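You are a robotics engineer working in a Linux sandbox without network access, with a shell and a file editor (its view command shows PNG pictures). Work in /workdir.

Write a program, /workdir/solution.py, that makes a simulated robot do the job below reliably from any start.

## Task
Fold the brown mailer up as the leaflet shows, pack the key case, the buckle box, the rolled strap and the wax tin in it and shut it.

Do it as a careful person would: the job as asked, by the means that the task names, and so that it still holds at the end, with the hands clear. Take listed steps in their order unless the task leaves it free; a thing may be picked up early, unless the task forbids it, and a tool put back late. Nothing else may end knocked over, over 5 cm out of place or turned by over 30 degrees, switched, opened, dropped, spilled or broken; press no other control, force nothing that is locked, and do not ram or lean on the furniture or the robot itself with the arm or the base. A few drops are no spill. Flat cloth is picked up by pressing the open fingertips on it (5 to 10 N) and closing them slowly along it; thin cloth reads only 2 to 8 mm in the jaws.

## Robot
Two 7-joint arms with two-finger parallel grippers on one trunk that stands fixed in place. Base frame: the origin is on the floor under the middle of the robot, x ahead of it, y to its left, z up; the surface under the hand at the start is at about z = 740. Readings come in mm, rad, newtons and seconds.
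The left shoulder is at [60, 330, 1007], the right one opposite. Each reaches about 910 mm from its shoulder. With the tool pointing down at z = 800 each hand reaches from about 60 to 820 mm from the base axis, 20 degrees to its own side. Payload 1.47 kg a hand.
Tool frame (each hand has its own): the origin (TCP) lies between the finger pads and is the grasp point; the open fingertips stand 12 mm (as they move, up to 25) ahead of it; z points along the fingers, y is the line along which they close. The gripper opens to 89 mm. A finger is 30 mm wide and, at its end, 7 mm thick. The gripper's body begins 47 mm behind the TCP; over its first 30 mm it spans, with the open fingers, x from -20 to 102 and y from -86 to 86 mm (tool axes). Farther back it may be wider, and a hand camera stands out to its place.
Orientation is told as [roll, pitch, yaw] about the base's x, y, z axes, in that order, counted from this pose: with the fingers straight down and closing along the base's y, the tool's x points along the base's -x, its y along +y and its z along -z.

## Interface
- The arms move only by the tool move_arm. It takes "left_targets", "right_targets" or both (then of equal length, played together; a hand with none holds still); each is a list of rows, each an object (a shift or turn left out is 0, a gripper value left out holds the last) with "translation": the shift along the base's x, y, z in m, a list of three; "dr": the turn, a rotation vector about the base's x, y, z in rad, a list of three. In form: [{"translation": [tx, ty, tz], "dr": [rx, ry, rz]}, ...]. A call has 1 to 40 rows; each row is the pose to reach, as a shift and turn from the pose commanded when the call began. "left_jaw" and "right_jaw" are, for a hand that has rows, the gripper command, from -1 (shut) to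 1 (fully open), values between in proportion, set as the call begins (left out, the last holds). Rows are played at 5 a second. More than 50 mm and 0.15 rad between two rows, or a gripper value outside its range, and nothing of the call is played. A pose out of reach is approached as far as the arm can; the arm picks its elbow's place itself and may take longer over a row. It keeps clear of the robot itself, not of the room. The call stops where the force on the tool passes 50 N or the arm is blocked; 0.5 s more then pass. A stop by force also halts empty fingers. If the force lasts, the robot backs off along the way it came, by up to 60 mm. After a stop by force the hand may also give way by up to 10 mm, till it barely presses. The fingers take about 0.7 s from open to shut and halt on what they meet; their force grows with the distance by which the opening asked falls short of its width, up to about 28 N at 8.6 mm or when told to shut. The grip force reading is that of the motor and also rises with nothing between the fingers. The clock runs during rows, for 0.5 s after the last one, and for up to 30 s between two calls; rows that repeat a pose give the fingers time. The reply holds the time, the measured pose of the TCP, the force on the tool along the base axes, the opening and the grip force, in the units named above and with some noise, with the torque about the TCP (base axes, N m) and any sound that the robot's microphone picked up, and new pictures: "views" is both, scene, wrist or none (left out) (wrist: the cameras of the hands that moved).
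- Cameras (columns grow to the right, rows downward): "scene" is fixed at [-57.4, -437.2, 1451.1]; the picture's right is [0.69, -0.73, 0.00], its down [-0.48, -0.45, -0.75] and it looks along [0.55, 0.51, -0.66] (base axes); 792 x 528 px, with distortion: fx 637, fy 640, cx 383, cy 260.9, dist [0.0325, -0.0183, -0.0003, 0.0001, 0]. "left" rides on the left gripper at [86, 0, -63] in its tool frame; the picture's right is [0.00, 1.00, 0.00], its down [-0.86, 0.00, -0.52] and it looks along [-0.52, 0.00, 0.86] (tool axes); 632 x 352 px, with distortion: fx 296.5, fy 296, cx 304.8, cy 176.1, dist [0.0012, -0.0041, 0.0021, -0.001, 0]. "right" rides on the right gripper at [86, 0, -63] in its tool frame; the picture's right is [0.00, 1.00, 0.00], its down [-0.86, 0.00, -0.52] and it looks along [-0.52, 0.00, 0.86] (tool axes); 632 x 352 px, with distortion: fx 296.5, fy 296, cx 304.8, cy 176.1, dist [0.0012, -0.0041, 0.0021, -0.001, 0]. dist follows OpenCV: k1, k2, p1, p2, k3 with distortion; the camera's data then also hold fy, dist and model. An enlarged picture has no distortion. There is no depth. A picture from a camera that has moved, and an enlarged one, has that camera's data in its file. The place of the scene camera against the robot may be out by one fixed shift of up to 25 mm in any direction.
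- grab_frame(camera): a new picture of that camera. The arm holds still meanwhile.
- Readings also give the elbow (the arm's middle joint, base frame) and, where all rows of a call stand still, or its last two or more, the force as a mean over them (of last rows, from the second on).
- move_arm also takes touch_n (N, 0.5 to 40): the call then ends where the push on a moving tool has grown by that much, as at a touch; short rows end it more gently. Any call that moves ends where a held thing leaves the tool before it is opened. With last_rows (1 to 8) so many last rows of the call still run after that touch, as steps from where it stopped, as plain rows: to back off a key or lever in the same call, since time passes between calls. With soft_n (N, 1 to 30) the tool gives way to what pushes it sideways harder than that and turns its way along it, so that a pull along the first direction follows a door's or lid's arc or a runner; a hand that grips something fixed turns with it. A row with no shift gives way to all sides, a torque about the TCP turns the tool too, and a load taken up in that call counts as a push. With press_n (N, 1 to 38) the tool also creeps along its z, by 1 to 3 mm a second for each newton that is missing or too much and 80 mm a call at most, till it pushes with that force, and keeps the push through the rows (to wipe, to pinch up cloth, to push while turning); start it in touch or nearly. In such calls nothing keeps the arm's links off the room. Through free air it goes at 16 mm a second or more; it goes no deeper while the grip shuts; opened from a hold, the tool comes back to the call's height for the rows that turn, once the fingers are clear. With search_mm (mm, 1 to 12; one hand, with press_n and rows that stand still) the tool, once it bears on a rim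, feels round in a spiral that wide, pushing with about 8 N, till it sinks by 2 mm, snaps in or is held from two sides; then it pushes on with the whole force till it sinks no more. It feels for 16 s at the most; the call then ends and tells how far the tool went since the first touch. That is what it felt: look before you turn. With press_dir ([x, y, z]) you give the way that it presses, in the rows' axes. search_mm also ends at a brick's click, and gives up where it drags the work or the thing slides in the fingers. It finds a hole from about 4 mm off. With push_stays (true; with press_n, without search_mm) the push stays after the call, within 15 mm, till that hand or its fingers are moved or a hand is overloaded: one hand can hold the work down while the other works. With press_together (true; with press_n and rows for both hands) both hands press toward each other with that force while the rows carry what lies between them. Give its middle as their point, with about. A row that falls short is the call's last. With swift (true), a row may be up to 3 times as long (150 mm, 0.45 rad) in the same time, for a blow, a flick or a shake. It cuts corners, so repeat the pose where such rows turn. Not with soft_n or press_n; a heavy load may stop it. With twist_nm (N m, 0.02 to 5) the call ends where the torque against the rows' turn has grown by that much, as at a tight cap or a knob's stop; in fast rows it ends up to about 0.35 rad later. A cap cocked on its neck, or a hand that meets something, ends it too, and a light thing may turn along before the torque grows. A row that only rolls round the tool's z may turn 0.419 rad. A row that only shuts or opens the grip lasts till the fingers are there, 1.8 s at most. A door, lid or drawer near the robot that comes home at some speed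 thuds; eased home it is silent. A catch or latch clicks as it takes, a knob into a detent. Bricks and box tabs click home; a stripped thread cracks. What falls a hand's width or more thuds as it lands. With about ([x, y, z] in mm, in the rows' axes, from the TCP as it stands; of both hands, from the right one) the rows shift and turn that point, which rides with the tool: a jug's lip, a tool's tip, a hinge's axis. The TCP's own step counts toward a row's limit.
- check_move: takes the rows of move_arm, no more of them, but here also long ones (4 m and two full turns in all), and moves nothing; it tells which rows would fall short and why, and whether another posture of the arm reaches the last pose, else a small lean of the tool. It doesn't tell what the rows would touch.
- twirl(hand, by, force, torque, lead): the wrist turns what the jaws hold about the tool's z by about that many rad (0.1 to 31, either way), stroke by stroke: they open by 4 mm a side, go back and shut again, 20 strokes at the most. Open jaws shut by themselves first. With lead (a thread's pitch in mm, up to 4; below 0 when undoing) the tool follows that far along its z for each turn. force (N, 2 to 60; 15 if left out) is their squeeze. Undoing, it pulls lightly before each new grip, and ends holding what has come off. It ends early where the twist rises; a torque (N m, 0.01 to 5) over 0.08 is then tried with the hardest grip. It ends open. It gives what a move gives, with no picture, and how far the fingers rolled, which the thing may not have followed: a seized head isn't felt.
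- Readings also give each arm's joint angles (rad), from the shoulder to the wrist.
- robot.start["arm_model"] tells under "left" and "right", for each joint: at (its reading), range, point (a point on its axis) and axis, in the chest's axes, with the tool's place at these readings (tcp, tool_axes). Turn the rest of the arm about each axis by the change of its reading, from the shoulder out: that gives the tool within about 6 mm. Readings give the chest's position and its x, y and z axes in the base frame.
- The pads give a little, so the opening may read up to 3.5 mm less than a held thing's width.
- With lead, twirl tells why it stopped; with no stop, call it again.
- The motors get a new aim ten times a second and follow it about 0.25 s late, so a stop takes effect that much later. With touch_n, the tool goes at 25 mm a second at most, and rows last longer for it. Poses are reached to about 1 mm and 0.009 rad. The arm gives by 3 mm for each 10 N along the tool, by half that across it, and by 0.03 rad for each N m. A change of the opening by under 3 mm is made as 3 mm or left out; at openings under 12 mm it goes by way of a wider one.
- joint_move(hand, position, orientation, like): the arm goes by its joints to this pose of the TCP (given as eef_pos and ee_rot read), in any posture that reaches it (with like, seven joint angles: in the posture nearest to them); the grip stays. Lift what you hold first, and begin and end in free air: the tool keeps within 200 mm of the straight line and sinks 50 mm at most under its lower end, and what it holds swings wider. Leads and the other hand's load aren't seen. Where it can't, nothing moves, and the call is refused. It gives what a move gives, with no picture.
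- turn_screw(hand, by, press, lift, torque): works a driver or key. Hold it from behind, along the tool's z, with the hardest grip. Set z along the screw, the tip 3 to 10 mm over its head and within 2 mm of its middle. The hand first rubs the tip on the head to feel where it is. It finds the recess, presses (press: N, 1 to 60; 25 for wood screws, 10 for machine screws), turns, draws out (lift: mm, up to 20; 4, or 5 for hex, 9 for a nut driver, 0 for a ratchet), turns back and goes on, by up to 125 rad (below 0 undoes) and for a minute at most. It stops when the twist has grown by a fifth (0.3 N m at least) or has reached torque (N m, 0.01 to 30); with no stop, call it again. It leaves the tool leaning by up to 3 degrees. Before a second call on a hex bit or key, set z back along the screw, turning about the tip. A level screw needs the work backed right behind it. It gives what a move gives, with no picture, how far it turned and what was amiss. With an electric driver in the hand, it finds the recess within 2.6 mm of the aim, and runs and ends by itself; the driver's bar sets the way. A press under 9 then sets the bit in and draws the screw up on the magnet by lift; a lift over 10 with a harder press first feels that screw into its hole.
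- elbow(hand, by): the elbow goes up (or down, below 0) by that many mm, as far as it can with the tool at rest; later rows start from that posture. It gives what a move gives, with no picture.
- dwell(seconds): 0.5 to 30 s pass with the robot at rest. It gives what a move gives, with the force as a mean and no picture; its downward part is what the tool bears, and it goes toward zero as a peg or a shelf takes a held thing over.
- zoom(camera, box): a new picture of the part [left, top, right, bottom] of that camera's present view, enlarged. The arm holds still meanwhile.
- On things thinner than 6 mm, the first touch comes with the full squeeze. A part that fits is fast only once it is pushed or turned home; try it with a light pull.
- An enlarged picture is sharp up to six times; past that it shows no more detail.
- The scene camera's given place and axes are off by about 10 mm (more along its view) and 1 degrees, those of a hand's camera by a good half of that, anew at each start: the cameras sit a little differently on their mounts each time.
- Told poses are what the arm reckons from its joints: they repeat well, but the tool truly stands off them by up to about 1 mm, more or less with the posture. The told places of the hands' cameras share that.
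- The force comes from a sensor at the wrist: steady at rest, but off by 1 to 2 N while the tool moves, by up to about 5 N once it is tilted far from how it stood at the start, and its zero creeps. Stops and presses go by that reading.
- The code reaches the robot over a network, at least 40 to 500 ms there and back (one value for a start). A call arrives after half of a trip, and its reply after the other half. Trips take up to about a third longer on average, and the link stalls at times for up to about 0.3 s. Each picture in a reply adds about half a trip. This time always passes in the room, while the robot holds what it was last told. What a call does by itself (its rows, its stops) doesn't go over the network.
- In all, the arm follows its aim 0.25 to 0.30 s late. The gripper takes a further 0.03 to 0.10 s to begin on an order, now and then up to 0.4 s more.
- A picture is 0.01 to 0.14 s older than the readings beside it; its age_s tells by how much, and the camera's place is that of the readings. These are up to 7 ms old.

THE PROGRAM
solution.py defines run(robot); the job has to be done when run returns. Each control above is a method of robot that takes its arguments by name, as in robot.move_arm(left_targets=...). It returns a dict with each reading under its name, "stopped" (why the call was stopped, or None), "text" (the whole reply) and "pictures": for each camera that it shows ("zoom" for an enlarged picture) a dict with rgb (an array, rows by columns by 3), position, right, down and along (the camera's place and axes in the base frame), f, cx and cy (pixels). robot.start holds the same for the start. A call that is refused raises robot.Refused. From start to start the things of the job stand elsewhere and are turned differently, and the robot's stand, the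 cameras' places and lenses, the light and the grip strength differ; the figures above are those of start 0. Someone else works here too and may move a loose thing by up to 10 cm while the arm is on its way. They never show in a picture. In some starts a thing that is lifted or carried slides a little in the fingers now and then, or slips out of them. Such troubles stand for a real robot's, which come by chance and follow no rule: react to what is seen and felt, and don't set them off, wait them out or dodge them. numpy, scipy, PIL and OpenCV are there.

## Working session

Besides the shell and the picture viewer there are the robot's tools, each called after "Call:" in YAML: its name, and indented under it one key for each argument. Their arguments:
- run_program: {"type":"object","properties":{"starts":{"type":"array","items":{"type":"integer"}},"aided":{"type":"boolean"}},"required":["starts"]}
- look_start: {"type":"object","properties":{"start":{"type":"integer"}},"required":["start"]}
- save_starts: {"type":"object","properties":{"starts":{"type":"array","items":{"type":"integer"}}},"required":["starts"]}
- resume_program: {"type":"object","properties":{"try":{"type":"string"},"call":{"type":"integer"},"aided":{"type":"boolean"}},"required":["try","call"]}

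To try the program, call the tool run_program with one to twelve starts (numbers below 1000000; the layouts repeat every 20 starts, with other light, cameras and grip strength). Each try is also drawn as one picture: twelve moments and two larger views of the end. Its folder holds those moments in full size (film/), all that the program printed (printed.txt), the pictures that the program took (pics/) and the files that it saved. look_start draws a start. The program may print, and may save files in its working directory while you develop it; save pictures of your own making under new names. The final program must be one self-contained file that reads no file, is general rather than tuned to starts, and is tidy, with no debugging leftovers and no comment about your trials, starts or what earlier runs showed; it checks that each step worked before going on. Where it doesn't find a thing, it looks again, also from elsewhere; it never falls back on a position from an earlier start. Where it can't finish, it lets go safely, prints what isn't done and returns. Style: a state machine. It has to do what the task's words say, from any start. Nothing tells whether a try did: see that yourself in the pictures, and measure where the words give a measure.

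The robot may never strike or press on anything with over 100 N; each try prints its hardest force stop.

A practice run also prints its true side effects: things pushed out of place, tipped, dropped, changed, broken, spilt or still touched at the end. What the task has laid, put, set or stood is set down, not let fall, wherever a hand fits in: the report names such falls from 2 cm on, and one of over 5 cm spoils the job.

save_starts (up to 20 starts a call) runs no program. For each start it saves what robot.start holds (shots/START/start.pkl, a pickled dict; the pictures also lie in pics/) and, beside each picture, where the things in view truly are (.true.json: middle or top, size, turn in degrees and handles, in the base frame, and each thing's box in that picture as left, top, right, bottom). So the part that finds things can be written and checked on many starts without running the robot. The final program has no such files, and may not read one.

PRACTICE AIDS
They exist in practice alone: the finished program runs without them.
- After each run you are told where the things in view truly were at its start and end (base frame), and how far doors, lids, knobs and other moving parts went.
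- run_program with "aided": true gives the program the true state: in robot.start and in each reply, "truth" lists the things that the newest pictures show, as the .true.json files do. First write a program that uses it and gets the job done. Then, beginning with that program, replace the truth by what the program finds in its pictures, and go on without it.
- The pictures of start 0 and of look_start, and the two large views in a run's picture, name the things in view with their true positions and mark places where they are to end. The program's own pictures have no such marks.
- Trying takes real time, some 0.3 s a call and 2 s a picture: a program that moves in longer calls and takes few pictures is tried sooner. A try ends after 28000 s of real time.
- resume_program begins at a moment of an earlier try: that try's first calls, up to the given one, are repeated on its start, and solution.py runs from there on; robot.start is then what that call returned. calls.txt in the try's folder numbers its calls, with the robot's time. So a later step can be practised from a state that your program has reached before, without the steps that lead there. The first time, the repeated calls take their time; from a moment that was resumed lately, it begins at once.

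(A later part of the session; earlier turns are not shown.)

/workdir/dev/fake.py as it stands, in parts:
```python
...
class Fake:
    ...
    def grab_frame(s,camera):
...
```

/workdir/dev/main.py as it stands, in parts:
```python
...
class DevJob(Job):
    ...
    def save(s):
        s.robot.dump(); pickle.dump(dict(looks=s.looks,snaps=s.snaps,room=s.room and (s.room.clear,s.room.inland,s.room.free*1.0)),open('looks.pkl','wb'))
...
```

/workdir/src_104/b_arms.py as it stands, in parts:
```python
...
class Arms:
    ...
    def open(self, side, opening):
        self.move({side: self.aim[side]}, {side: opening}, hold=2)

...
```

View /workdir/pics/v.png

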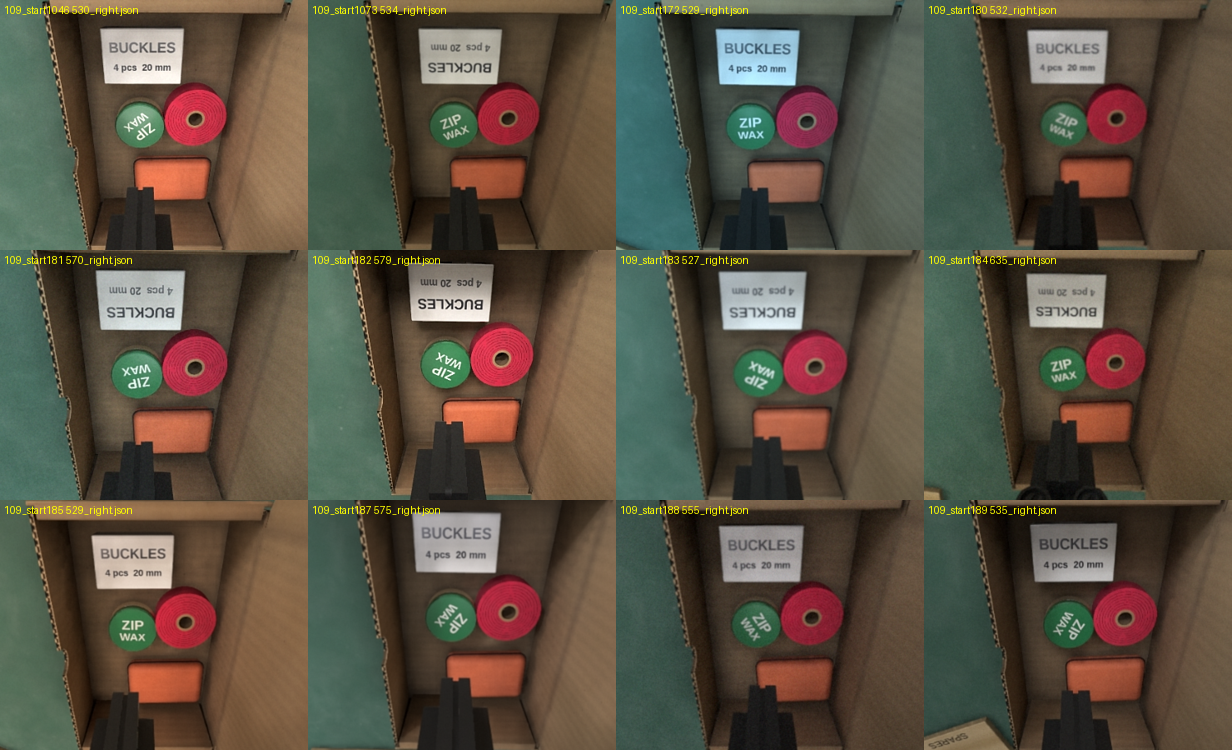

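```bash
cd /workdir; cat src/b_arms.py; cat src/d_poses.py
```

```text
# ---------------------------------------------------------------- the arms


class Trouble(Exception):
    """A step did not work."""


class ArmModel:
    """One arm's kinematics, used to ask for a posture with the elbow upright."""

    def __init__(self, start, side):
        model = start["arm_model"][HAND[side]]
        chest = Pose(start["chest position"], np.array(start["chest axes"], float).T)
        self.at, self.range = np.array(model["at"]), np.array(model["range"])
        self.range[3, 0] = 0.3  # never quite stretched
        self.points, self.axes = chest(model["point"]), np.array(model["axis"]) @ chest.R.T
        self.axes /= np.linalg.norm(self.axes, axis=1)[:, None]
        self.tool = chest @ Pose(model["tcp"], Rotation.from_matrix(np.array(model["tool_axes"]).T).as_matrix())

    def forward(self, joints):
        """The tool's pose and its Jacobian (lengths in units of 300 mm)."""
        moved, points, axes = Pose(), [], []
        turns = Rotation.from_rotvec(self.axes * (joints - self.at)[:, None]).as_matrix()
        for point, axis, R in zip(self.points, self.axes, turns):
            points.append(moved(point))
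            axes.append(moved.R @ axis)
            moved = moved @ Pose(point - R @ point, R)
        tool = moved @ self.tool
        return tool, np.hstack([np.cross(axes, tool.p - np.array(points)) / 300, axes]).T

    @staticmethod
    def strain(joints):
        """How far each joint is from where it leaves the arm most freedom."""
        return joints * vec(0, 0, 0.7, 0, 0.3, 0, 0) + 2 * np.eye(7)[6] * (joints[6] - np.clip(joints[6], -2.2, 2.2))

    def solve(self, goal, joints, relax=0):
        """The joints that reach `goal`, after `relax` steps of easing the posture, and by how much they miss it."""
        for count in range(relax + 8):
            tool, J = self.forward(joints)
            error = np.append((goal.p - tool.p) / 300, Rotation.from_matrix(goal.R @ tool.R.T).as_rotvec())
            inverse = J.T @ np.linalg.inv(J @ J.T + 1e-4 * np.eye(6))
            change = inverse @ error - (count < relax) * 0.6 * (np.eye(7) - inverse @ J) @ self.strain(joints)
            joints = np.clip(joints + change * min(1, 0.4 / (np.abs(change).max() + 1e-9)),
                             self.range[:, 0] + 0.05, self.range[:, 1] - 0.05)
        return joints, 300 * np.linalg.norm(error)

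    def posture(self, pose, then):
        """Joints for `pose` from which a straight move to `then` ends in an easy posture."""
        found = [self.solve(then, vec(0.6, 0.1, 0, 1.6, 0, 1.3, roll), 50) for roll in (-2.5, 0, 2.5)]
        joints = min(found, key=lambda f: f[1] + np.abs(self.strain(f[0])).sum())[0]
        for part in sweep(0, 1, 0.125):
            joints = self.solve(then.towards(pose, part), joints)[0]
        return joints


class Arms:
    """Moves the hands. Poses and forces are told in `frame`, which follows the mailer."""

    ROWS = 40
    MOST_LAG = 24  # an arm that yields much more than this counts as blocked
    JOINT_GIVE = vec(0.9, 0.85, 1.45, 1.3, 0.5, 1.5, 4) / 1000  # rad per N m

    def __init__(self, robot):
        self.robot = robot
        self.last = robot.start
        self.frame = Pose()
        self.clicks = 0
        self.rise = dict.fromkeys(HAND, 0.0)  # how much higher each tool stands than it is told to
        self.aim = {side: self.pose(side) for side in HAND}
        self.model = {side: ArmModel(robot.start, side) for side in HAND}

    def note(self, reply):
        self.last = reply
        self.clicks += str(reply.get("heard")).count("click")

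    def reframe(self, frame):
        self.aim = {side: frame.inverse() @ self.frame @ pose for side, pose in self.aim.items()}
        self.frame = frame

    def read(self, side, name):
        return self.last[f"{HAND[side]}_{name}"]

    def base_pose(self, side):
        R = Rotation.from_euler("xyz", self.read(side, "ee_rot")).as_matrix()
        return Pose(self.read(side, "eef_pos"), R @ TOOL_DOWN) + Z * self.rise[side]

    def pose(self, side):
        return self.frame.inverse() @ self.base_pose(side)

    def force(self, side):
        return np.array(self.last.get(f"{HAND[side]}_mean force", self.read(side, "force"))) @ self.frame.R

    def opening(self, side):
        return self.read(side, "gripper_width")

    def settle(self, side):
        """Takes the measured pose for the commanded one; right where the hand bears no load."""
        self.aim[side] = self.pose(side)

    def bearing(self, side, pose, force):
        """The pose to command so that the yielding arm stands at `pose` with its fingertips exerting `force`."""
        along = pose.R[:, 2]
        J = self.model[side].forward(np.array(self.read(side, "joint angles")))[1]
        J = np.vstack([0.3 * self.frame.R.T @ J[:3], self.frame.R.T @ J[3:]])
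        give = J @ (self.JOINT_GIVE * (J.T @ np.append(force, np.cross(0.024 * along, force))))
        shift = 1000 * give[:3] + 0.14 * force + 0.16 * along * (along @ force)
        return Pose(pose.p + shift, Rotation.from_rotvec(give[3:]).as_matrix() @ pose.R)

    def gauge(self, side, pose):
        """Lowers the fingertips until they touch, as they should at `pose`, and takes the tool's height from that."""
        self.move({side: pose - Z * 6}, step=1, touch_n=4)
        if self.last["stopped"]:
            self.rise[side] += pose.p[2] - self.pose(side).p[2]
            self.settle(side)
        else:
            self.move({side: pose + Z * 2})

    def press(self, side, pose, force):
        """Sets the fingertips down at `pose` from just above it and makes them exert `force`."""
        self.move({side: [pose + Z * 12, pose + Z * 3]}, hold=1)
        force = force * min(1, self.MOST_LAG / (np.linalg.norm(self.bearing(side, pose, force).p - pose.p) + 1e-9))
        free = self.force(side)
        self.move({side: self.bearing(side, pose, 0.8 * force)}, step=5, hold=1)
        self.move({side: self.bearing(side, self.aim[side], force + self.force(side) - free)}, step=5, hold=1)
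        if (free - self.force(side)) @ force < 0.4 * force @ force:
            raise Trouble(f"the {HAND[side]} hand found nothing to press on")

    def grip(self, sides, thinnest, thickest):
        """Shuts the fingers and checks what is between them."""
        self.move({side: self.aim[side] for side in sides}, dict.fromkeys(sides, 0), hold=3)
        for side in sides:
            if not thinnest < self.opening(side) < thickest:
                raise Trouble(f"the {HAND[side]} hand holds {self.opening(side):.1f} mm")

    def open(self, side, opening):
        self.move({side: self.aim[side]}, {side: opening}, hold=2)

    def dwell(self, seconds):
        self.note(self.robot.dwell(seconds=seconds))

    def swing_to(self, side, pose, then):
        """Goes to a pose in free air by the joints, in a posture fit for working at `then`."""
        pose, then = self.frame @ pose - Z * self.rise[side], self.frame @ then
        self.note(self.robot.joint_move(
            hand=HAND[side], position=pose.p.tolist(), like=self.model[side].posture(pose, then).tolist(),
            orientation=Rotation.from_matrix(pose.R @ TOOL_DOWN).as_euler("xyz").tolist()))
        self.settle(side)

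    def move(self, ways, jaws=None, step=40.0, hold=0, carrying=False, **options):
        """Plays `ways` (side: a pose, or a list of poses) with rows of at most `step` mm and `hold` rows at rest."""
        ways = {side: way if isinstance(way, list) else [way] for side, way in ways.items()}
        rows = {side: [] for side in ways}
        at = {side: self.aim[side] for side in ways}
        legs = max(map(len, ways.values()))
        for leg in range(legs):
            goal = {side: way[min(leg, len(way) - 1)] for side, way in ways.items()}
            need = [max(np.linalg.norm(goal[side].p - at[side].p) / step,
                        Rotation.from_matrix(goal[side].R @ at[side].R.T).magnitude() / 0.14) for side in ways]
            count = max(1, int(np.ceil(max(need) - 1e-6)))
            pause = int(count > 1 and step > 20 and leg + 1 < legs)  # lets the lagging arm reach a corner
            for side in ways:
                rows[side] += [at[side].towards(goal[side], (row + 1) / count) for row in range(count)]
                rows[side] += [goal[side]] * pause
            at = goal
        for side in ways:
            rows[side] += [at[side]] * hold
        first, count = 0, len(rows[side])
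        while first < count:
            aims = dict(self.aim)
            self.play({side: way[first:first + self.ROWS] for side, way in rows.items()}, jaws or {}, options)
            stopped = self.last["stopped"]
            if stopped and "held thing left" in stopped and not carrying:
                # Card that brushed both fingers was taken for a load: take up the rows and the pushes again.
                first += int(re.search(r"row (\d+)", stopped).group(1)) - 1
                for side in HAND:
                    way = rows.get(side, [aims[side]] * count)
                    rows[side] = [self.aim[side].towards(way[first], part / 4) for part in (1, 2, 3)] + way[first:]
                first, count = 0, len(rows[side])
            elif stopped:
                break
            else:
                first += self.ROWS

    def play(self, rows, jaws, options):
        call = dict(options)
        for side, way in rows.items():
            start = self.aim[side]
            call[HAND[side] + "_targets"] = [
                {"translation": (self.frame.R @ (pose.p - start.p) / 1000).tolist(),
                 "dr": (self.frame.R @ Rotation.from_matrix(pose.R @ start.R.T).as_rotvec()).tolist()} for pose in way]
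            if side in jaws:
                call[HAND[side] + "_jaw"] = float(np.clip(jaws[side] / 44.5 - 1, -1, 1))
        self.note(self.robot.move_arm(**call))
        for side, way in rows.items():
            self.aim[side] = way[-1]
            short = f"{HAND[side]} hand out of reach" in self.last["text"]
            if short and np.linalg.norm(self.pose(side).p - way[-1].p) > 2:
                self.settle(side)
        if self.last["stopped"]:
            for side in HAND:
                self.settle(side)


# ---------------------------------------------------------------- where the hands go
# Tool poses in the mailer's frame. `angle` is that of the crease being folded.

PRY_OPENING = 60


def lowest(pose):
    """The height of the lowest corner of the closed fingertips."""
    return pose([(a * x, b * y, tip_reach(0) - z) for a in (1, -1) for b in (1, -1)
                 for x, y, z in ((15.5, 7, 0), (8.5, 13, 8))])[:, 2].min()


def standing(x, y, towards, tilt, camera):
    """Closed fingers that stand on the flat card."""
    pose = fingers(vec(x, y, 0), lean(towards, tilt), camera)
    return pose + Z * (CARD - lowest(pose))


def touching(panel, point, back, camera):
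    """Closed fingers whose tips touch the outside of a panel at a point of the blank."""
    pose = fingers(panel(point), back, camera)
    across = pose.R[:, :2]
    return pose - across @ (vec(15.5, 8) * np.tanh(3 * panel.R[:, 2] @ across))


def above(pose, height=130):
    return pose + Z * max(0, height - pose.p[2])


def aside(side, pose):
    """Where a hand that is turned like `pose` is well clear of the mailer."""
    return Pose((-30, side * 270, above(pose).p[2] + 40), pose.R)


def post(side):
    """From where a hand's camera sees the whole mailer."""
    return viewing(vec(20, 0, 20), lean(vec(-0.15, side, 0), 40), side * Y, 440)


def in_notch(side, gap, height):
    """Closed fingers in one of two opposite notches of the flat blank."""
    return fingers(vec(side * (80.5 + gap), side * (166.5 + gap), height), Z, X)


def on_floor(side):
    return standing(-3, side * 50, side * Y, 20, side * Y)


def at_wing_edge(angle, radius=171, under=0, tilt=6):
    """One finger at the far edge of the left wing, which lifts the lid and the back wall, or `under` mm past it."""
    slant = turn(Z, np.degrees(np.arctan(0.355 * max(cos(angle), 0))))
    point = vec(64 + radius * cos(angle) + 1.5 * sin(angle), 116, 1.5 + radius * sin(angle) - 1.5 * cos(angle))
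    back = turn(X, -np.interp(angle, [20, 70], [0, 15])) @ lean(slant @ X, tilt)
    return fingers(point - back * under, back, slant @ Y, PRY_OPENING, slant @ X)


def behind_lid(angle, radius=170):
    """The same finger wedged under the wing's edge."""
    return at_wing_edge(angle, radius, np.interp(angle, [1, 8.5, 20, 100], [0, 22, 22, 16]),
                        np.interp(angle, [10, 40, 90, 150], [22, 15, 6, 14]))


def at_front_edge(angle, radius=62, under=0, tilt=7):
    """One finger at the free edge of the front wall, or `under` mm past it."""
    wall = vec(-cos(angle), 0, sin(angle))
    point = vec(-64, 62, 1.5) + wall * radius - 1.5 * vec(sin(angle), 0, cos(angle))
    back = turn(X, np.interp(angle, [30, 90], [0, 10])) @ lean(-X, tilt)
    return fingers(point - (back if angle < 90 + tilt else wall) * under, back, -Y, PRY_OPENING, -X)


def on_front_wall(angle):
    return touching(folded("front", {"front": angle}), vec(-117, 62, 0), turn(X, 10) @ lean(-X, 20), -Y)


def on_ear(side, wall, wall_angle, angle, radius=42, gap=0):
    ear, back = f"{HAND[side]} {wall} ear", wall == "back"
    panel = folded(ear, {wall: wall_angle, ear: angle})
    out = turn(Z, side * back * np.interp(angle, [40, 130], [0, 32])) @ (side * Y)
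    point = vec(76 if back else -82, side * (100 + radius), -gap)
    pose = touching(panel, point, lean(out, 33), out)
    pose.p[2] = fingers(panel(point), lean(out, 33), out).p[2]
    return pose + Z * max(0, 7 - lowest(pose))


def over_ear(side, wall, angle, gap=0):
    """Closed fingers on the upper edge of an ear that is folded in; pressing it down draws its wall upright."""
    ear, way = f"{HAND[side]} {wall} ear", 1 if wall == "back" else -1
    point = folded(ear, {wall: angle, ear: 84})(vec(way * (117.5 + gap), side * 142.5, 1.5))
    return fingers(point, lean(-X, 18), side * Y) + Z * (2.5 if wall == "back" else 4)


def astride_front(side):
    """Fingers that pinch the front wall, right down to the floor."""
    return fingers(vec(-64.3, side * 57, 4.5), turn(Y, -5) @ lean(-side * Y, 6), -side * Y)


def at_side_edge(side, angle):
    """Closed fingers at the front edge of a side flap."""
    return fingers(vec(-75.5, side * (103 + 102 * cos(angle)), 102 * sin(angle)), Z, X)


def across_side(side, out, height, tilt=0, opening=0, finger=None, pitch=17):
    """Fingers that close across a side wall."""
    return fingers(vec(-30, side * out, height), turn(X, -side * tilt) @ lean(-X, pitch), X, opening, finger)


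def under_side(side, angle, radius=113):
    return across_side(side, 107 + radius * cos(angle) + 9 * sin(angle), 1.5 + radius * sin(angle) - 9 * cos(angle),
                       35, 0, -side * Y, np.interp(angle, [20, 70], [0, 17]))


def rolling(side, angle, opening, tilt, outer=86):
    """Open fingers, the inner one on the inner wall, which has been rolled over by `angle`."""
    name, half = HAND[side], (angle + 90 - outer) / 2
    panel = folded(name + " inner", {name + " outer": outer, name + " top": half, name + " inner": half})
    R, normal = across_side(side, 0, 0, tilt).R, panel.R[:, 2]
    inward = R[:, 1] * np.sign(R[:, 1] @ (-side * Y))
    point = panel(vec(0, side * 219, -15.5 * abs(R[:, 0] @ normal) - max(0, 7 * inward @ normal)))
    return across_side(side, side * point[1], point[2], tilt, opening, -side * Y)


def astride_side(side, height, opening, tilt):
    """Open fingers, the outer one against an upright side wall and the inner one's tip at `height`."""
    return across_side(side, 106 + 0.08 * tilt, height - opening * sin(tilt), tilt, opening, side * Y)


def on_side_wall(side):
    return fingers(vec(-35, side * 99.5, 68.5), lean(-X, 10), side * Y)


def before_lid(angle):
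    """Closed fingers at the inside of the upright lid."""
    return fingers(lid_panel("lid", angle)(vec(272, -50, CARD + 7)), lean(-X, 35), -Y)


def easy_yaw(point):
    """The yaw at which a thing that lies at this point is gripped with the wrist in the middle of its range."""
    return np.degrees(np.arctan2(*(point[:2] - SHOULDER)[::-1])) - 172


def on_good(good):
    """The grip on a thing, in its own frame; it leans away from the lid the more, the nearer the thing goes to it."""
    pitch = np.interp(good.spot[0], [-10, 27], [0, 17])
    return fingers(vec(0, 0, good.grip + 15.5 * sin(pitch)), lean(-X, pitch), -X, good.width)


def beside_good(good, y, height):
    """Fingers that push a thing along the box's floor, when its middle is at `y`."""
    pitch = np.interp(good.end[0], [-15, 15], [0, 12])
    y -= np.sign(good.end[1]) * (good.width / 2 + 15.5)
    return fingers(vec(good.end[0], y, height + 15 * sin(pitch)), lean(-X, pitch), Y, 16)


def lid_panel(name, lid, angle=0):
    return folded(name, {name: angle, "back": 89.6, "lid": lid})


def on_wing(side, angle, lid=0, tilt=2, out=0):
    back = X * cos(tilt) + side * Y * sin(tilt)
    wing = lid_panel(HAND[side] + " wing", lid, angle)
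    return wing @ fingers(vec(213, side * 125, 1.5) + back * out, back, -side * Y)


def on_lid(angle, radius, y, gap=0):
    back = lean(X, np.interp(angle, [45, 70], [15, 0]))
    return touching(lid_panel("lid", angle), vec(127 + radius, y, -gap), back, -Y)


def behind_box(gap=0):
    return fingers(vec(80.5 + gap, -25, 42), turn(X, -33) @ lean(X, 12), X, 56)


def on_tuck(lid, angle, out=0):
    """Fingers that pinch the tuck from its right end."""
    return lid_panel("tuck", lid, angle) @ fingers(vec(293, -62 - out, 1.5), -Y, -X)


def astride_tuck(lid, angle, radius, opening=54):
    """Open fingers astride the tuck's crease: one tip on the tuck at `radius`, the other on the lid."""
    extra = CARD / 2 * np.tan(np.radians(angle / 2))
    along = np.sqrt(opening ** 2 - ((radius + extra) * sin(angle)) ** 2) - (radius + extra) * cos(angle) - extra
    front = lid_panel("tuck", lid, angle)(vec(252 + radius, -25, 0))
    rear = lid_panel("lid", lid)(vec(252 - along, -25, 0))
    return fingers((front + rear) / 2, np.cross(rear - front, Y), -Y, opening)


# Where the mailer is worked on: the place wished for (x, y, yaw), how readily it yields below and above that, the
# points that sweep the table on the way there, those that need free room there and those that must be over the table.
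Station = namedtuple("Station", "place below above sweeps needs on_table")


def station(place, below, above, panels, hands, on_table):
    sweeps = np.vstack([RIMS[name][0] for name in PANELS if any(word in name for word in panels)])
    hands, on_table = (np.array([(x, y, 0) for x, y in points], float) for points in (hands, on_table))
    return Station(vec(*place), vec(*below), vec(*above), sweeps, np.vstack([sweeps, hands]), on_table)


FOR_WALLS = station((440, 205, 18), (6, 14, 2), (20, 12, 2), PANELS, [(265, 130), (250, 160)], [(-130, 45), (-130, 80)])
FOR_SIDES = station((470, 210, 18), (8, 10, 1.5), (6, 10, 1.2), ("floor", "outer", "inner"),
                    both_sides([(-50, 255), (-10, 255), (-100, 195), (-100, 215)]), both_sides([(-85, 205)]))
FOR_LID = station((500, 150, 22), (8, 6, 1), (6, 6, 1), ("floor",), both_sides([(210, 60)]), both_sides([(-64, 103)]))
```

```bash
cd /workdir; ls runs/109_start184/film; awk '{printf "%s:%s:%s  ", $1,$2,substr($4,1,5)} NR%10==0{print ""}' runs/109_start184/calls.txt | sed -n 18,42p; ls runs/109_start184/pics/*.png | sed 's/.*\///' | tr '\n' ' '; cat dev/dbg.py; cat dev/main.py
```

```text
00_0s.png
01_50s.png
02_90s.png
03_148s.png
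04_211s.png
05_328s.png
06_461s.png
07_671s.png
08_785s.png
09_969s.png
10_1132s.png
11_1394s.png
171:388.7:joint  172:391.1:move_  173:391.4:grab_  174:391.8:grab_  175:394.2:move_  176:395.6:move_  177:397.2:move_  178:398.4:move_  179:399.8:move_  180:408.4:move_  
181:413.2:dwell  182:416.6:move_  183:418.4:move_  184:420.0:move_  185:428.1:move_  186:432.9:dwell  187:436.5:move_  188:437.7:move_  189:441.2:move_  190:443.7:joint  
191:445.0:dwell  192:445.3:grab_  193:447.4:joint  194:448.6:dwell  195:448.9:grab_  196:452.9:joint  197:454.4:joint  198:458.0:move_  199:458.3:grab_  200:458.8:grab_  
201:461.4:move_  202:463.8:move_  203:465.8:move_  204:467.8:move_  205:469.6:move_  206:471.8:move_  207:474.2:move_  208:475.8:move_  209:477.4:move_  210:479.0:move_  
211:480.6:move_  212:482.6:move_  213:484.8:move_  214:486.8:move_  215:489.3:move_  216:491.9:move_  217:494.3:move_  218:498.1:dwell  219:500.4:move_  220:501.9:move_  
221:503.6:move_  222:504.9:move_  223:508.3:move_  224:511.4:joint  225:512.6:dwell  226:512.9:grab_  227:514.8:joint  228:516.1:dwell  229:516.4:grab_  230:520.2:joint  
231:521.9:joint  232:524.9:move_  233:525.1:grab_  234:525.6:grab_  235:527.8:move_  236:530.2:move_  237:532.2:move_  238:534.0:move_  239:535.9:move_  240:538.0:move_  
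241:540.4:move_  242:542.1:move_  243:543.7:move_  244:545.3:move_  245:546.9:move_  246:548.9:move_  247:551.1:move_  248:553.1:move_  249:555.5:move_  250:558.1:move_  
251:560.5:move_  252:562.4:move_  253:564.0:move_  254:565.4:move_  255:566.8:move_  256:569.7:move_  257:572.1:joint  258:573.4:dwell  259:573.7:grab_  260:576.8:joint  
261:578.0:dwell  262:578.3:grab_  263:583.2:joint  264:584.5:dwell  265:584.8:grab_  266:586.1:joint  267:587.4:dwell  268:587.6:grab_  269:591.4:joint  270:593.2:joint  
271:596.2:move_  272:596.4:grab_  273:596.9:grab_  274:599.6:move_  275:602.0:move_  276:604.0:move_  277:605.8:move_  278:607.6:move_  279:609.8:move_  280:612.2:move_  
281:613.8:move_  282:615.4:move_  283:617.0:move_  284:618.6:move_  285:620.6:move_  286:622.8:move_  287:624.8:move_  288:627.2:move_  289:629.8:move_  290:632.2:move_  
291:636.0:dwell  292:638.2:move_  293:639.9:move_  294:641.5:move_  295:642.7:move_  296:646.1:move_  297:647.8:joint  298:649.1:dwell  299:649.4:grab_  300:652.5:joint  
301:653.8:dwell  302:654.0:grab_  303:658.9:joint  304:660.5:joint  305:662.7:move_  306:663.0:grab_  307:663.5:grab_  308:665.9:move_  309:667.4:move_  310:669.4:move_  
311:670.5:move_  312:676.7:move_  313:677.9:move_  314:682.5:move_  315:684.1:move_  316:685.5:move_  317:687.2:move_  318:688.9:move_  319:690.3:move_  320:692.3:move_  
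321:694.5:move_  322:696.5:move_  323:697.9:move_  324:700.1:move_  325:703.9:move_  326:706.4:move_  327:708.6:move_  328:710.9:move_  329:713.3:move_  330:717.4:move_  
331:720.6:move_  332:722.0:move_  333:724.0:move_  334:725.4:move_  335:728.6:move_  336:731.6:move_  337:733.0:move_  338:735.0:move_  339:736.2:move_  340:737.6:move_  
341:739.2:move_  342:740.4:move_  343:743.2:dwell  344:745.0:move_  345:747.5:move_  346:748.7:move_  347:750.1:move_  348:751.2:move_  349:753.6:move_  350:757.2:joint  
351:758.5:dwell  352:758.7:grab_  353:760.5:joint  354:761.8:dwell  355:762.1:grab_  356:768.2:joint  357:769.5:dwell  358:769.8:grab_  359:771.2:joint  360:772.5:dwell  
361:772.8:grab_  362:777.6:joint  363:779.3:joint  364:781.5:move_  365:781.8:grab_  366:782.2:grab_  367:785.4:move_  368:786.8:move_  369:788.8:move_  370:790.2:move_  
371:795.6:move_  372:797.4:move_  373:798.8:move_  374:800.2:move_  375:801.6:move_  376:803.6:move_  377:805.8:move_  378:807.8:move_  379:809.3:move_  380:811.5:move_  
381:815.4:move_  382:817.5:move_  383:820.4:move_  384:822.7:move_  385:825.9:move_  386:827.3:move_  387:829.3:move_  388:830.7:move_  389:839.5:move_  390:841.2:move_  
391:846.0:move_  392:847.4:move_  393:849.4:move_  394:850.5:move_  395:852.0:move_  396:853.6:move_  397:854.8:move_  398:857.5:dwell  399:860.1:move_  400:862.3:move_  
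401:864.7:move_  402:868.0:joint  403:869.3:dwell  404:869.6:grab_  405:871.3:joint  406:872.6:dwell  407:872.9:grab_  408:877.2:joint  409:878.9:joint  410:881.9:move_  
411:882.1:grab_  412:882.6:grab_  413:885.7:move_  414:887.1:move_  415:888.7:move_  416:889.9:move_  417:895.3:move_  418:896.5:move_  419:901.2:move_  420:902.8:move_  
000_left.png 000_right.png 000_scene.png 001_scene.png 002_left.png 003_right.png 007_left.png 011_right.png 015_left.png 019_left.png 024_right.png 028_right.png 033_left.png 037_right.png 042_left.png 044_right.png 058_left.png 062_right.png 067_left.png 068_right.png 107_left.png 111_right.png 115_left.png 116_right.png 155_left.png 158_right.png 162_left.png 163_right.png 174_left.png 177_right.png 181_left.png 182_right.png 203_left.png 206_right.png 211_left.png 212_right.png 232_left.png 235_right.png 239_left.png 240_right.png 269_left.png 272_right.png 276_left.png 277_right.png 304_left.png 307_right.png 310_left.png 313_right.png 317_left.png 318_right.png 346_left.png 349_right.png 353_left.png 354_right.png 402_left.png 405_right.png 408_left.png 411_right.png 415_left.png 416_right.png 456_left.png 460_right.png 464_left.png 465_right.png 497_left.png 500_right.png 503_left.png 504_right.png 515_left.png 518_right.png 522_left.png 523_right.png 537_right.png 540_right.png 543_right.png 546_right.png 548_right.png 554_left.png 555_right.png 557_right.png 571_right.png 573_right.png 579_left.png 580_right.png 582_right.png 596_right.png 598_right.png 604_left.png 605_right.png 607_right.png 616_right.png 618_right.png 624_left.png 625_right.png 627_right.png 635_right.png 639_left.png 642_right.png 646_left.png 647_right.png 673_left.png 674_right.png 687_left.png 688_right.png 710_left.png 713_right.png 
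# ---- development aids
import pickle, time, traceback
np.set_printoptions(precision=1, suppress=True, linewidth=200)
def trace(*a):
    with open('trace.txt','a') as f: print(*a,file=f)
def tname(n):
    n=n.replace('brown mailer ','')
    if n in('front wall','back wall'): return n.split()[0]
    if 'tuck' in n: return 'tuck'
    return n.replace(' lid wing',' wing').replace(' outer wall',' outer').replace(' wall top',' top').replace(' inner wall',' inner')
def abbr(k): return ''.join(w[0] for w in k.split()).upper() if ' ' in k else k
class Spy:
    """wraps the robot, logs every call"""
    def __init__(s,robot,n=0):
        s.r=robot; s.start=robot.start; s.Refused=robot.Refused; s.log=[]; s.ang={}; s.box=None; s.things={}; s.n=n; s.tag=''; s.line=(0,); s.job=None; s.t=0; s.shorts=[]
        s.note(robot.start,'start')
    def dump(s): pickle.dump(s.log,open('log.pkl','wb'))
    def note(s,r,what):
        old=dict(s.things)
        for t in r.get('truth',[]):
            if t['name']=='brown mailer': s.box=t
            elif 'now' in t: s.ang[tname(t['name'])]=t['now']
            else: s.things[t['name']]=t
        for k,t in s.things.items():
            if k in old and 'centre' in t and np.abs(np.subtract(t['centre'],old[k]['centre'])).max()>3 and not(s.job and s.job.held==k): trace('   MOVED',k,old[k]['centre'],'->',t['centre'],t.get('yaw'),t.get('tilt'))
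        if 'left_eef_pos' not in r: return
        s.t=r['t']; j=s.job
        e={k:v for k,v in r.items() if k not in('pictures','truth','arm_model')}; e.update(ang=dict(s.ang),box=s.box,things=dict(s.things),n=s.n,tag=s.tag,what=what,belief=(j.mailer.place,j.mailer.angles) if j and j.mailer else None)
        s.log.append(e)
        if s.n%25==0: s.dump()
        M=j.arms.frame.R if j else np.eye(3)
        f=lambda h:' '.join('%.0f'%v for v in np.array(r.get(h+'_mean force',r[h+'_force']))@M)
        prev=s.log[-2]['ang'] if len(s.log)>1 else {}
        ch=' '.join(f"{abbr(k)}={v:.0f}" for k,v in s.ang.items() if abs(v-prev.get(k,0))>1.5)
        bx=f"({s.box['centre'][0]:.0f},{s.box['centre'][1]:.0f},{s.box['centre'][2]-741.5:.0f}) {s.box['yaw']+90:.0f}/{s.box['tilt']}" if s.box else ''
        ex=[l for l in r['text'].split('\n') if any(k in l for k in('out of reach','sound','heard','click','thud'))]
        if any('out of reach' in e for e in ex): s.shorts.append((s.n,s.tag))
        line=(ch,bx,[np.round(np.array(r[h+'_force'])/3).tolist()+[round(r[h+'_gripper_width']/2)] for h in('left','right')]); same=line[1:]==s.line[1:] and not ch; s.line=line
        if not same or ex or r.get('stopped'):
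            trace(f"{s.n} t{r['t']:.0f} L[{f('left')}]w{r['left_gripper_width']:.0f} R[{f('right')}]w{r['right_gripper_width']:.0f} {bx} {ch}",*(['STOP',r['stopped'][:90]] if r.get('stopped') else []),*[e.replace('out of reach, approached as far as the arm can','SHORT')[:170] for e in ex])
    def place(s): return vec(s.box['centre'][0],s.box['centre'][1],(s.box['yaw']+270)%360-180)
    def __getattr__(s,name):
        f=getattr(s.r,name)
        def g(**k):
            s.n+=1
            r=f(**k)
            if name!='check_move': s.note(r,name)
            return r
        return g

LOST=False; GUIDE=False; RESUME=None; STOP=None; GIVEUP=3
class Quit(Exception): pass
class DevJob(Job):
    def __init__(s,robot):
        Job.__init__(s,robot); robot.job=s; s.looks=[]; s.snaps=[]; s.troubles=0; s.shot=[]
    def snap(s):
        P=lambda p:(p.p.tolist(),p.R.tolist())
        return dict(n=s.robot.n,tag=s.robot.tag,mounts={k:v.tolist() for k,v in s.mounts.items()},mailer=s.mailer and (s.mailer.place.tolist(),{k:float(v) for k,v in s.mailer.angles.items()}),unseen={k:float(v) for k,v in s.unseen.items()},
            places=[s.places[id(k)].tolist() if id(k) in s.places else None for k in (FOR_WALLS,FOR_SIDES,FOR_LID)],goods={k:P(v) for k,v in s.goods.items()},packed=sorted(s.packed),checked=sorted(s.checked),board=list(map(float,s.look_at)),clicks=s.arms.clicks,rise={k:float(v) for k,v in s.arms.rise.items()},gains={k:v.tolist() for k,v in s.gains.items()})
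    def restore(s,d):
        s.mounts={k:np.array(v) for k,v in d['mounts'].items()}; s.adopt(Mailer(*d['mailer'])); s.unseen=d['unseen']; s.places={id(k):np.array(v) for k,v in zip((FOR_WALLS,FOR_SIDES,FOR_LID),d['places']) if v}
        s.goods={k:Pose(v[0],np.array(v[1])) for k,v in d['goods'].items()}; s.packed=set(d['packed']); s.checked=set(d['checked']); s.look_at=np.array(d['board']); s.arms.clicks=d.get('clicks',2*sum(s.mailer.angles[k+' inner']>85 for k in HAND.values()))
        s.gains={k:np.array(d.get('gains',{}).get(k,np.ones(3))) for k in('scene','left','right')}; s.arms.rise=d.get('rise',s.arms.rise); [s.arms.settle(k) for k in HAND]
        s.room=Room.__new__(Room); s.room.clear,s.room.inland,s.room.free=[cv2.resize(np.array(a,np.float32),TableMap.SHAPE[::-1]) for a in d['room']]
    def save(s):
        s.robot.dump(); pickle.dump(dict(looks=s.looks,snaps=s.snaps,room=s.room and (s.room.clear,s.room.inland,s.room.free*1.0)),open('looks.pkl','wb'))
    def wrap(s,name,f):
        def g():
            s.robot.tag=name; s.snaps.append(s.snap()); s.save(); trace(f'== {name} at call {s.robot.n} t{s.robot.t:.0f}')
            if name==STOP or s.troubles>=GIVEUP: raise Quit()
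            try: f()
            except (Trouble,s.robot.Refused) as e: s.troubles+=1; trace('!! ',repr(e)); print(f'[{s.robot.n}] ',end=''); raise
        return g
    def states(s): return {k:(s.wrap(k,f),met) for k,(f,met) in Job.states(s).items()}
    def recover(s): s.wrap('recover',lambda:Job.recover(s))()
    def view(s,name):
        v=Job.view(s,name); v.n=s.robot.n; s.shot.append((s.robot.n,name)); s.lastviews=(getattr(s,'lastviews',[])+[v])[-2:]
        s.looks.append(dict(kind='view',n=s.robot.n,name=name,tag=s.robot.tag,things=dict(s.robot.things),held=s.held,mount=v.mount,tool=(s.arms.base_pose(RIGHT).p,s.arms.base_pose(RIGHT).R)))
        return v
    def judged(s,f,kind,views=None):
        r=s.robot; before=s.mailer; unseen=dict(s.unseen); s.shot=[(v.n,v.name) for v in views or []]; t=time.process_time(); err=None
        try: f()
        except Trouble as e: err=e
        dt=time.process_time()-t; m=s.mailer
        s.looks.append(dict(kind=kind,shots=list(s.shot),tag=r.tag,before=before and (before.place,before.angles),unseen=unseen,after=m and (m.place,m.angles),truth=r.box and (r.place(),dict(r.ang)),mounts=dict(s.mounts),err=str(err)))
        if m is not None:
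            msg=f'   {kind} {m.place} misfit {m.misfit(views or s.lastviews):.3f} {dt:.1f}s'
            if r.box:
                d=m.place-r.place(); bad={abbr(k):(round(v),round(r.ang[k])) for k,v in m.angles.items() if abs(v-r.ang.get(k,v))>4}
                msg+=f' err {d} {bad or ""}'
                if GUIDE and (err or np.abs(d[:2]).max()>2.5 or abs(d[2])>1.2):
                    msg+=f' GUIDED {err}'; print(r.n,r.tag,msg); s.adopt(Mailer(r.place(),{**m.angles,**r.ang})); s.unseen={}; err=None
            trace(msg)
        if err: raise err
    def look(s,views): s.judged(lambda:Job.look(s,views),'look',views)
    def measure(s): s.judged(lambda:Job.measure(s),'measure')
    def survey(s): s.judged(lambda:Job.survey(s),'survey')
    def way_to(s,st):
        r=Job.way_to(s,st); trace('   goal',s.places[id(st)]); return r
_fg=fit_good
def fit_good(good,views,guess,*a):
    p,sh=_fg(good,views,guess,*a); name=[k for k,g in GOODS.items() if g.colour is good.colour][0]; t=SPY.things.get(name)
    if a and a[0] in((4,0,4,0),(8,8,0,4)) or a and a[0]==(4,4,0,4) and views[0].camera.p[2]<1050: trace(f'   good {name} {p.p} {p.yaw:.1f} share {sh:.2f} moved {p.p-guess.p}',*(['err',p(Z*good.rims[-1][0]/2)-t['centre'],'%.1f'%((p.yaw-t['yaw']+90)%180-90)] if t else []))
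    return p,sh
def run(robot):
    global SPY
    robot=SPY=Spy(robot,RESUME['n'] if RESUME else 0); job=DevJob(robot)
    if RESUME: job.restore(RESUME)
    try:
        if LOST: job.recover()
        job.run()
    except Quit: pass
    finally:
        job.save(); print('end',robot.tag,'call',robot.n,'t',round(robot.t),'shorts',robot.shorts,'rise',{k:round(float(v),1) for k,v in job.arms.rise.items()})
```

View /workdir/runs/109_start184/film.png

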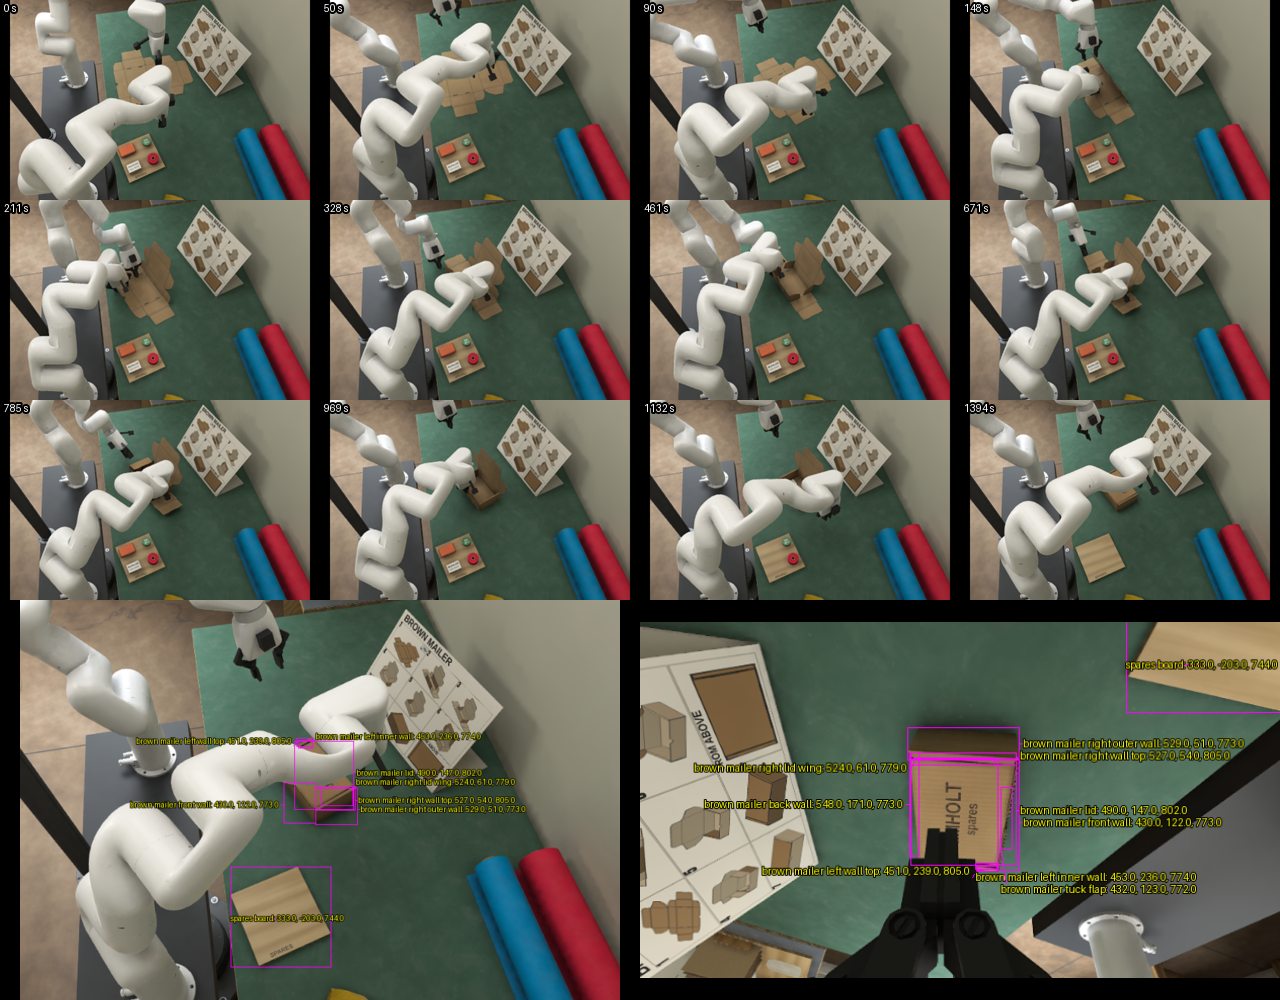

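```bash
cd /workdir; python3 - <<'E'
from PIL import Image
import numpy as np
r='runs/109_start184/pics/'
L=['346_left','353_left','402_left','415_left','405_right','416_right']
ims=[np.array(Image.open(r+k+'.png').convert('RGB')) for k in L]
Image.fromarray(np.vstack([np.hstack(ims[i:i+2]) for i in (0,2,4)])).save('pics/v.png')
E
sed -n 303,350p runs/109_start184/calls.txt | tr '\n' ';'; echo; grep -n "" runs/109_start185/calls.txt | sed -n 262,310p | cut -d: -f2| tr '\n' ';'
```

```text
303 658.9 s joint_move;304 660.5 s joint_move;305 662.7 s move_arm;306 663.0 s grab_frame;307 663.5 s grab_frame;308 665.9 s move_arm;309 667.4 s move_arm;310 669.4 s move_arm;311 670.5 s move_arm;312 676.7 s move_arm;313 677.9 s move_arm;314 682.5 s move_arm;315 684.1 s move_arm;316 685.5 s move_arm;317 687.2 s move_arm;318 688.9 s move_arm;319 690.3 s move_arm;320 692.3 s move_arm;321 694.5 s move_arm;322 696.5 s move_arm;323 697.9 s move_arm;324 700.1 s move_arm;325 703.9 s move_arm;326 706.4 s move_arm;327 708.6 s move_arm;328 710.9 s move_arm;329 713.3 s move_arm;330 717.4 s move_arm;331 720.6 s move_arm;332 722.0 s move_arm;333 724.0 s move_arm;334 725.4 s move_arm;335 728.6 s move_arm;336 731.6 s move_arm;337 733.0 s move_arm;338 735.0 s move_arm;339 736.2 s move_arm;340 737.6 s move_arm;341 739.2 s move_arm;342 740.4 s move_arm;343 743.2 s dwell;344 745.0 s move_arm;345 747.5 s move_arm;346 748.7 s move_arm;347 750.1 s move_arm;348 751.2 s move_arm;349 753.6 s move_arm;350 757.2 s joint_move;
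262 570.8 s dwell;263 570.9 s grab_frame;264 575.4 s joint_move;265 577.1 s joint_move;266 579.2 s move_arm;267 579.4 s grab_frame;268 579.7 s grab_frame;269 582.0 s move_arm;270 583.3 s move_arm;271 585.3 s move_arm;272 586.6 s move_arm;273 591.9 s move_arm;274 593.1 s move_arm;275 597.6 s move_arm;276 599.4 s move_arm;277 601.0 s move_arm;278 602.6 s move_arm;279 604.1 s move_arm;280 605.5 s move_arm;281 606.9 s move_arm;282 608.4 s move_arm;283 610.4 s move_arm;284 612.5 s move_arm;285 614.4 s move_arm;286 615.8 s move_arm;287 617.9 s move_arm;288 621.7 s move_arm;289 624.4 s move_arm;290 627.1 s move_arm;291 631.1 s move_arm;292 634.2 s move_arm;293 635.5 s move_arm;294 637.5 s move_arm;295 638.6 s move_arm;296 642.1 s move_arm;297 644.8 s move_arm;298 647.9 s move_arm;299 649.3 s move_arm;300 651.2 s move_arm;301 652.3 s move_arm;302 653.6 s move_arm;303 655.2 s move_arm;304 656.3 s move_arm;305 659.0 s dwell;306 660.7 s move_arm;307 663.0 s move_arm;308 665.2 s move_arm;309 668.5 s joint_move;310 669.7 s dwell;
```

View /workdir/pics/v.png

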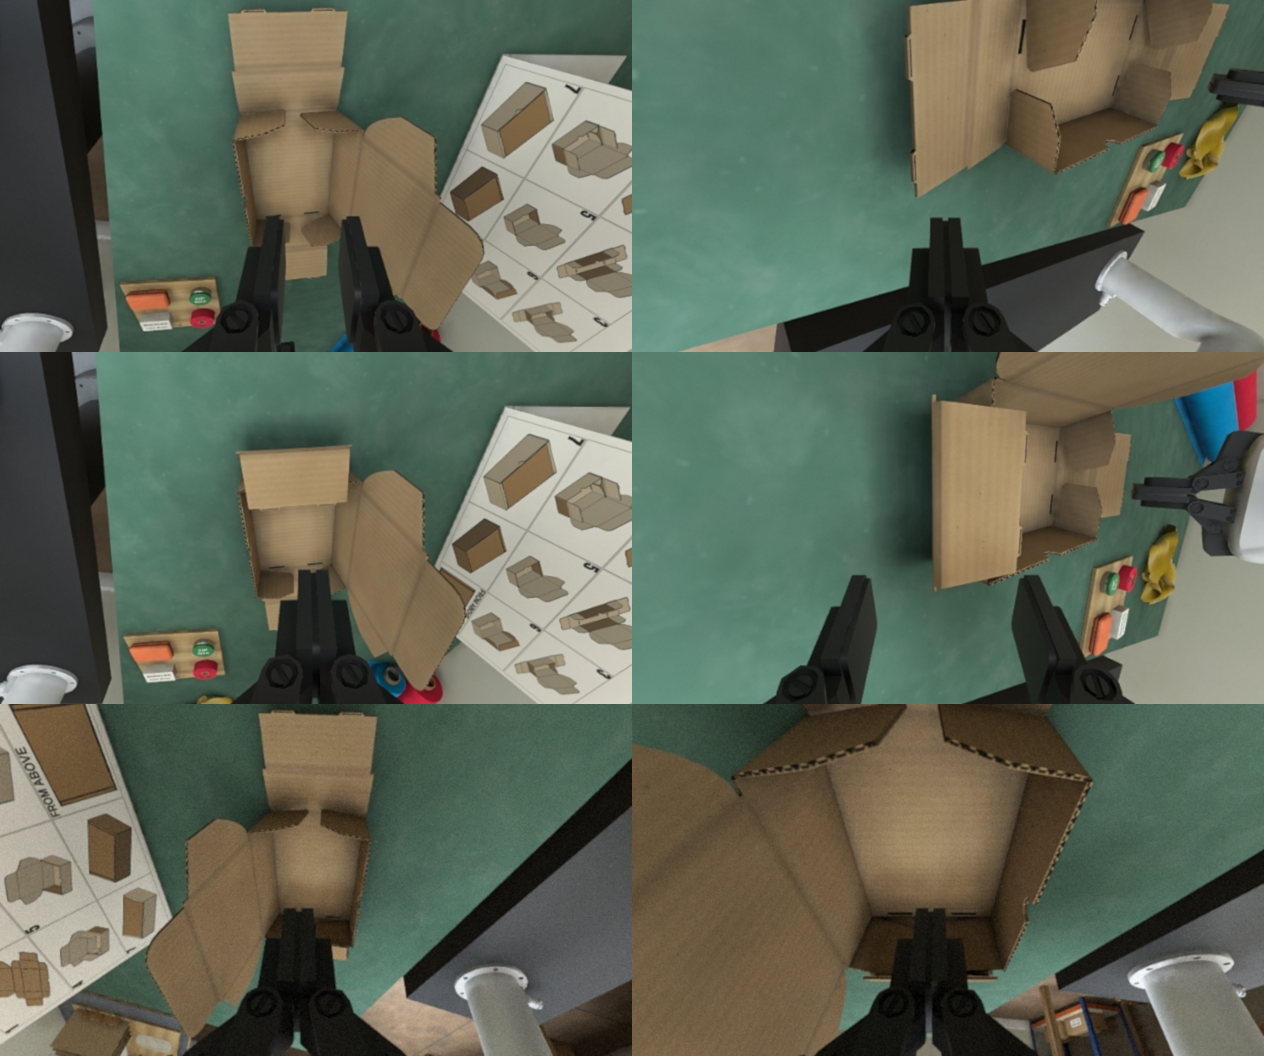

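```bash
cd /workdir; cat > dev/probe.py <<'E'
def run(robot):
    print(robot.start['text'][:900])
    A={}
    for c in ('left','right','scene'):
        r=robot.grab_frame(camera=c)
        for t in r.get('truth',[]):
            if 'now' in t: A[t['name'][13:]]=round(t['now'])
            elif t['name']=='brown mailer': A['box']=(t['centre'],t['yaw'],t['tilt'])
    print(A)
E
cp dev/probe.py solution.py
```

```text
(no output)
```

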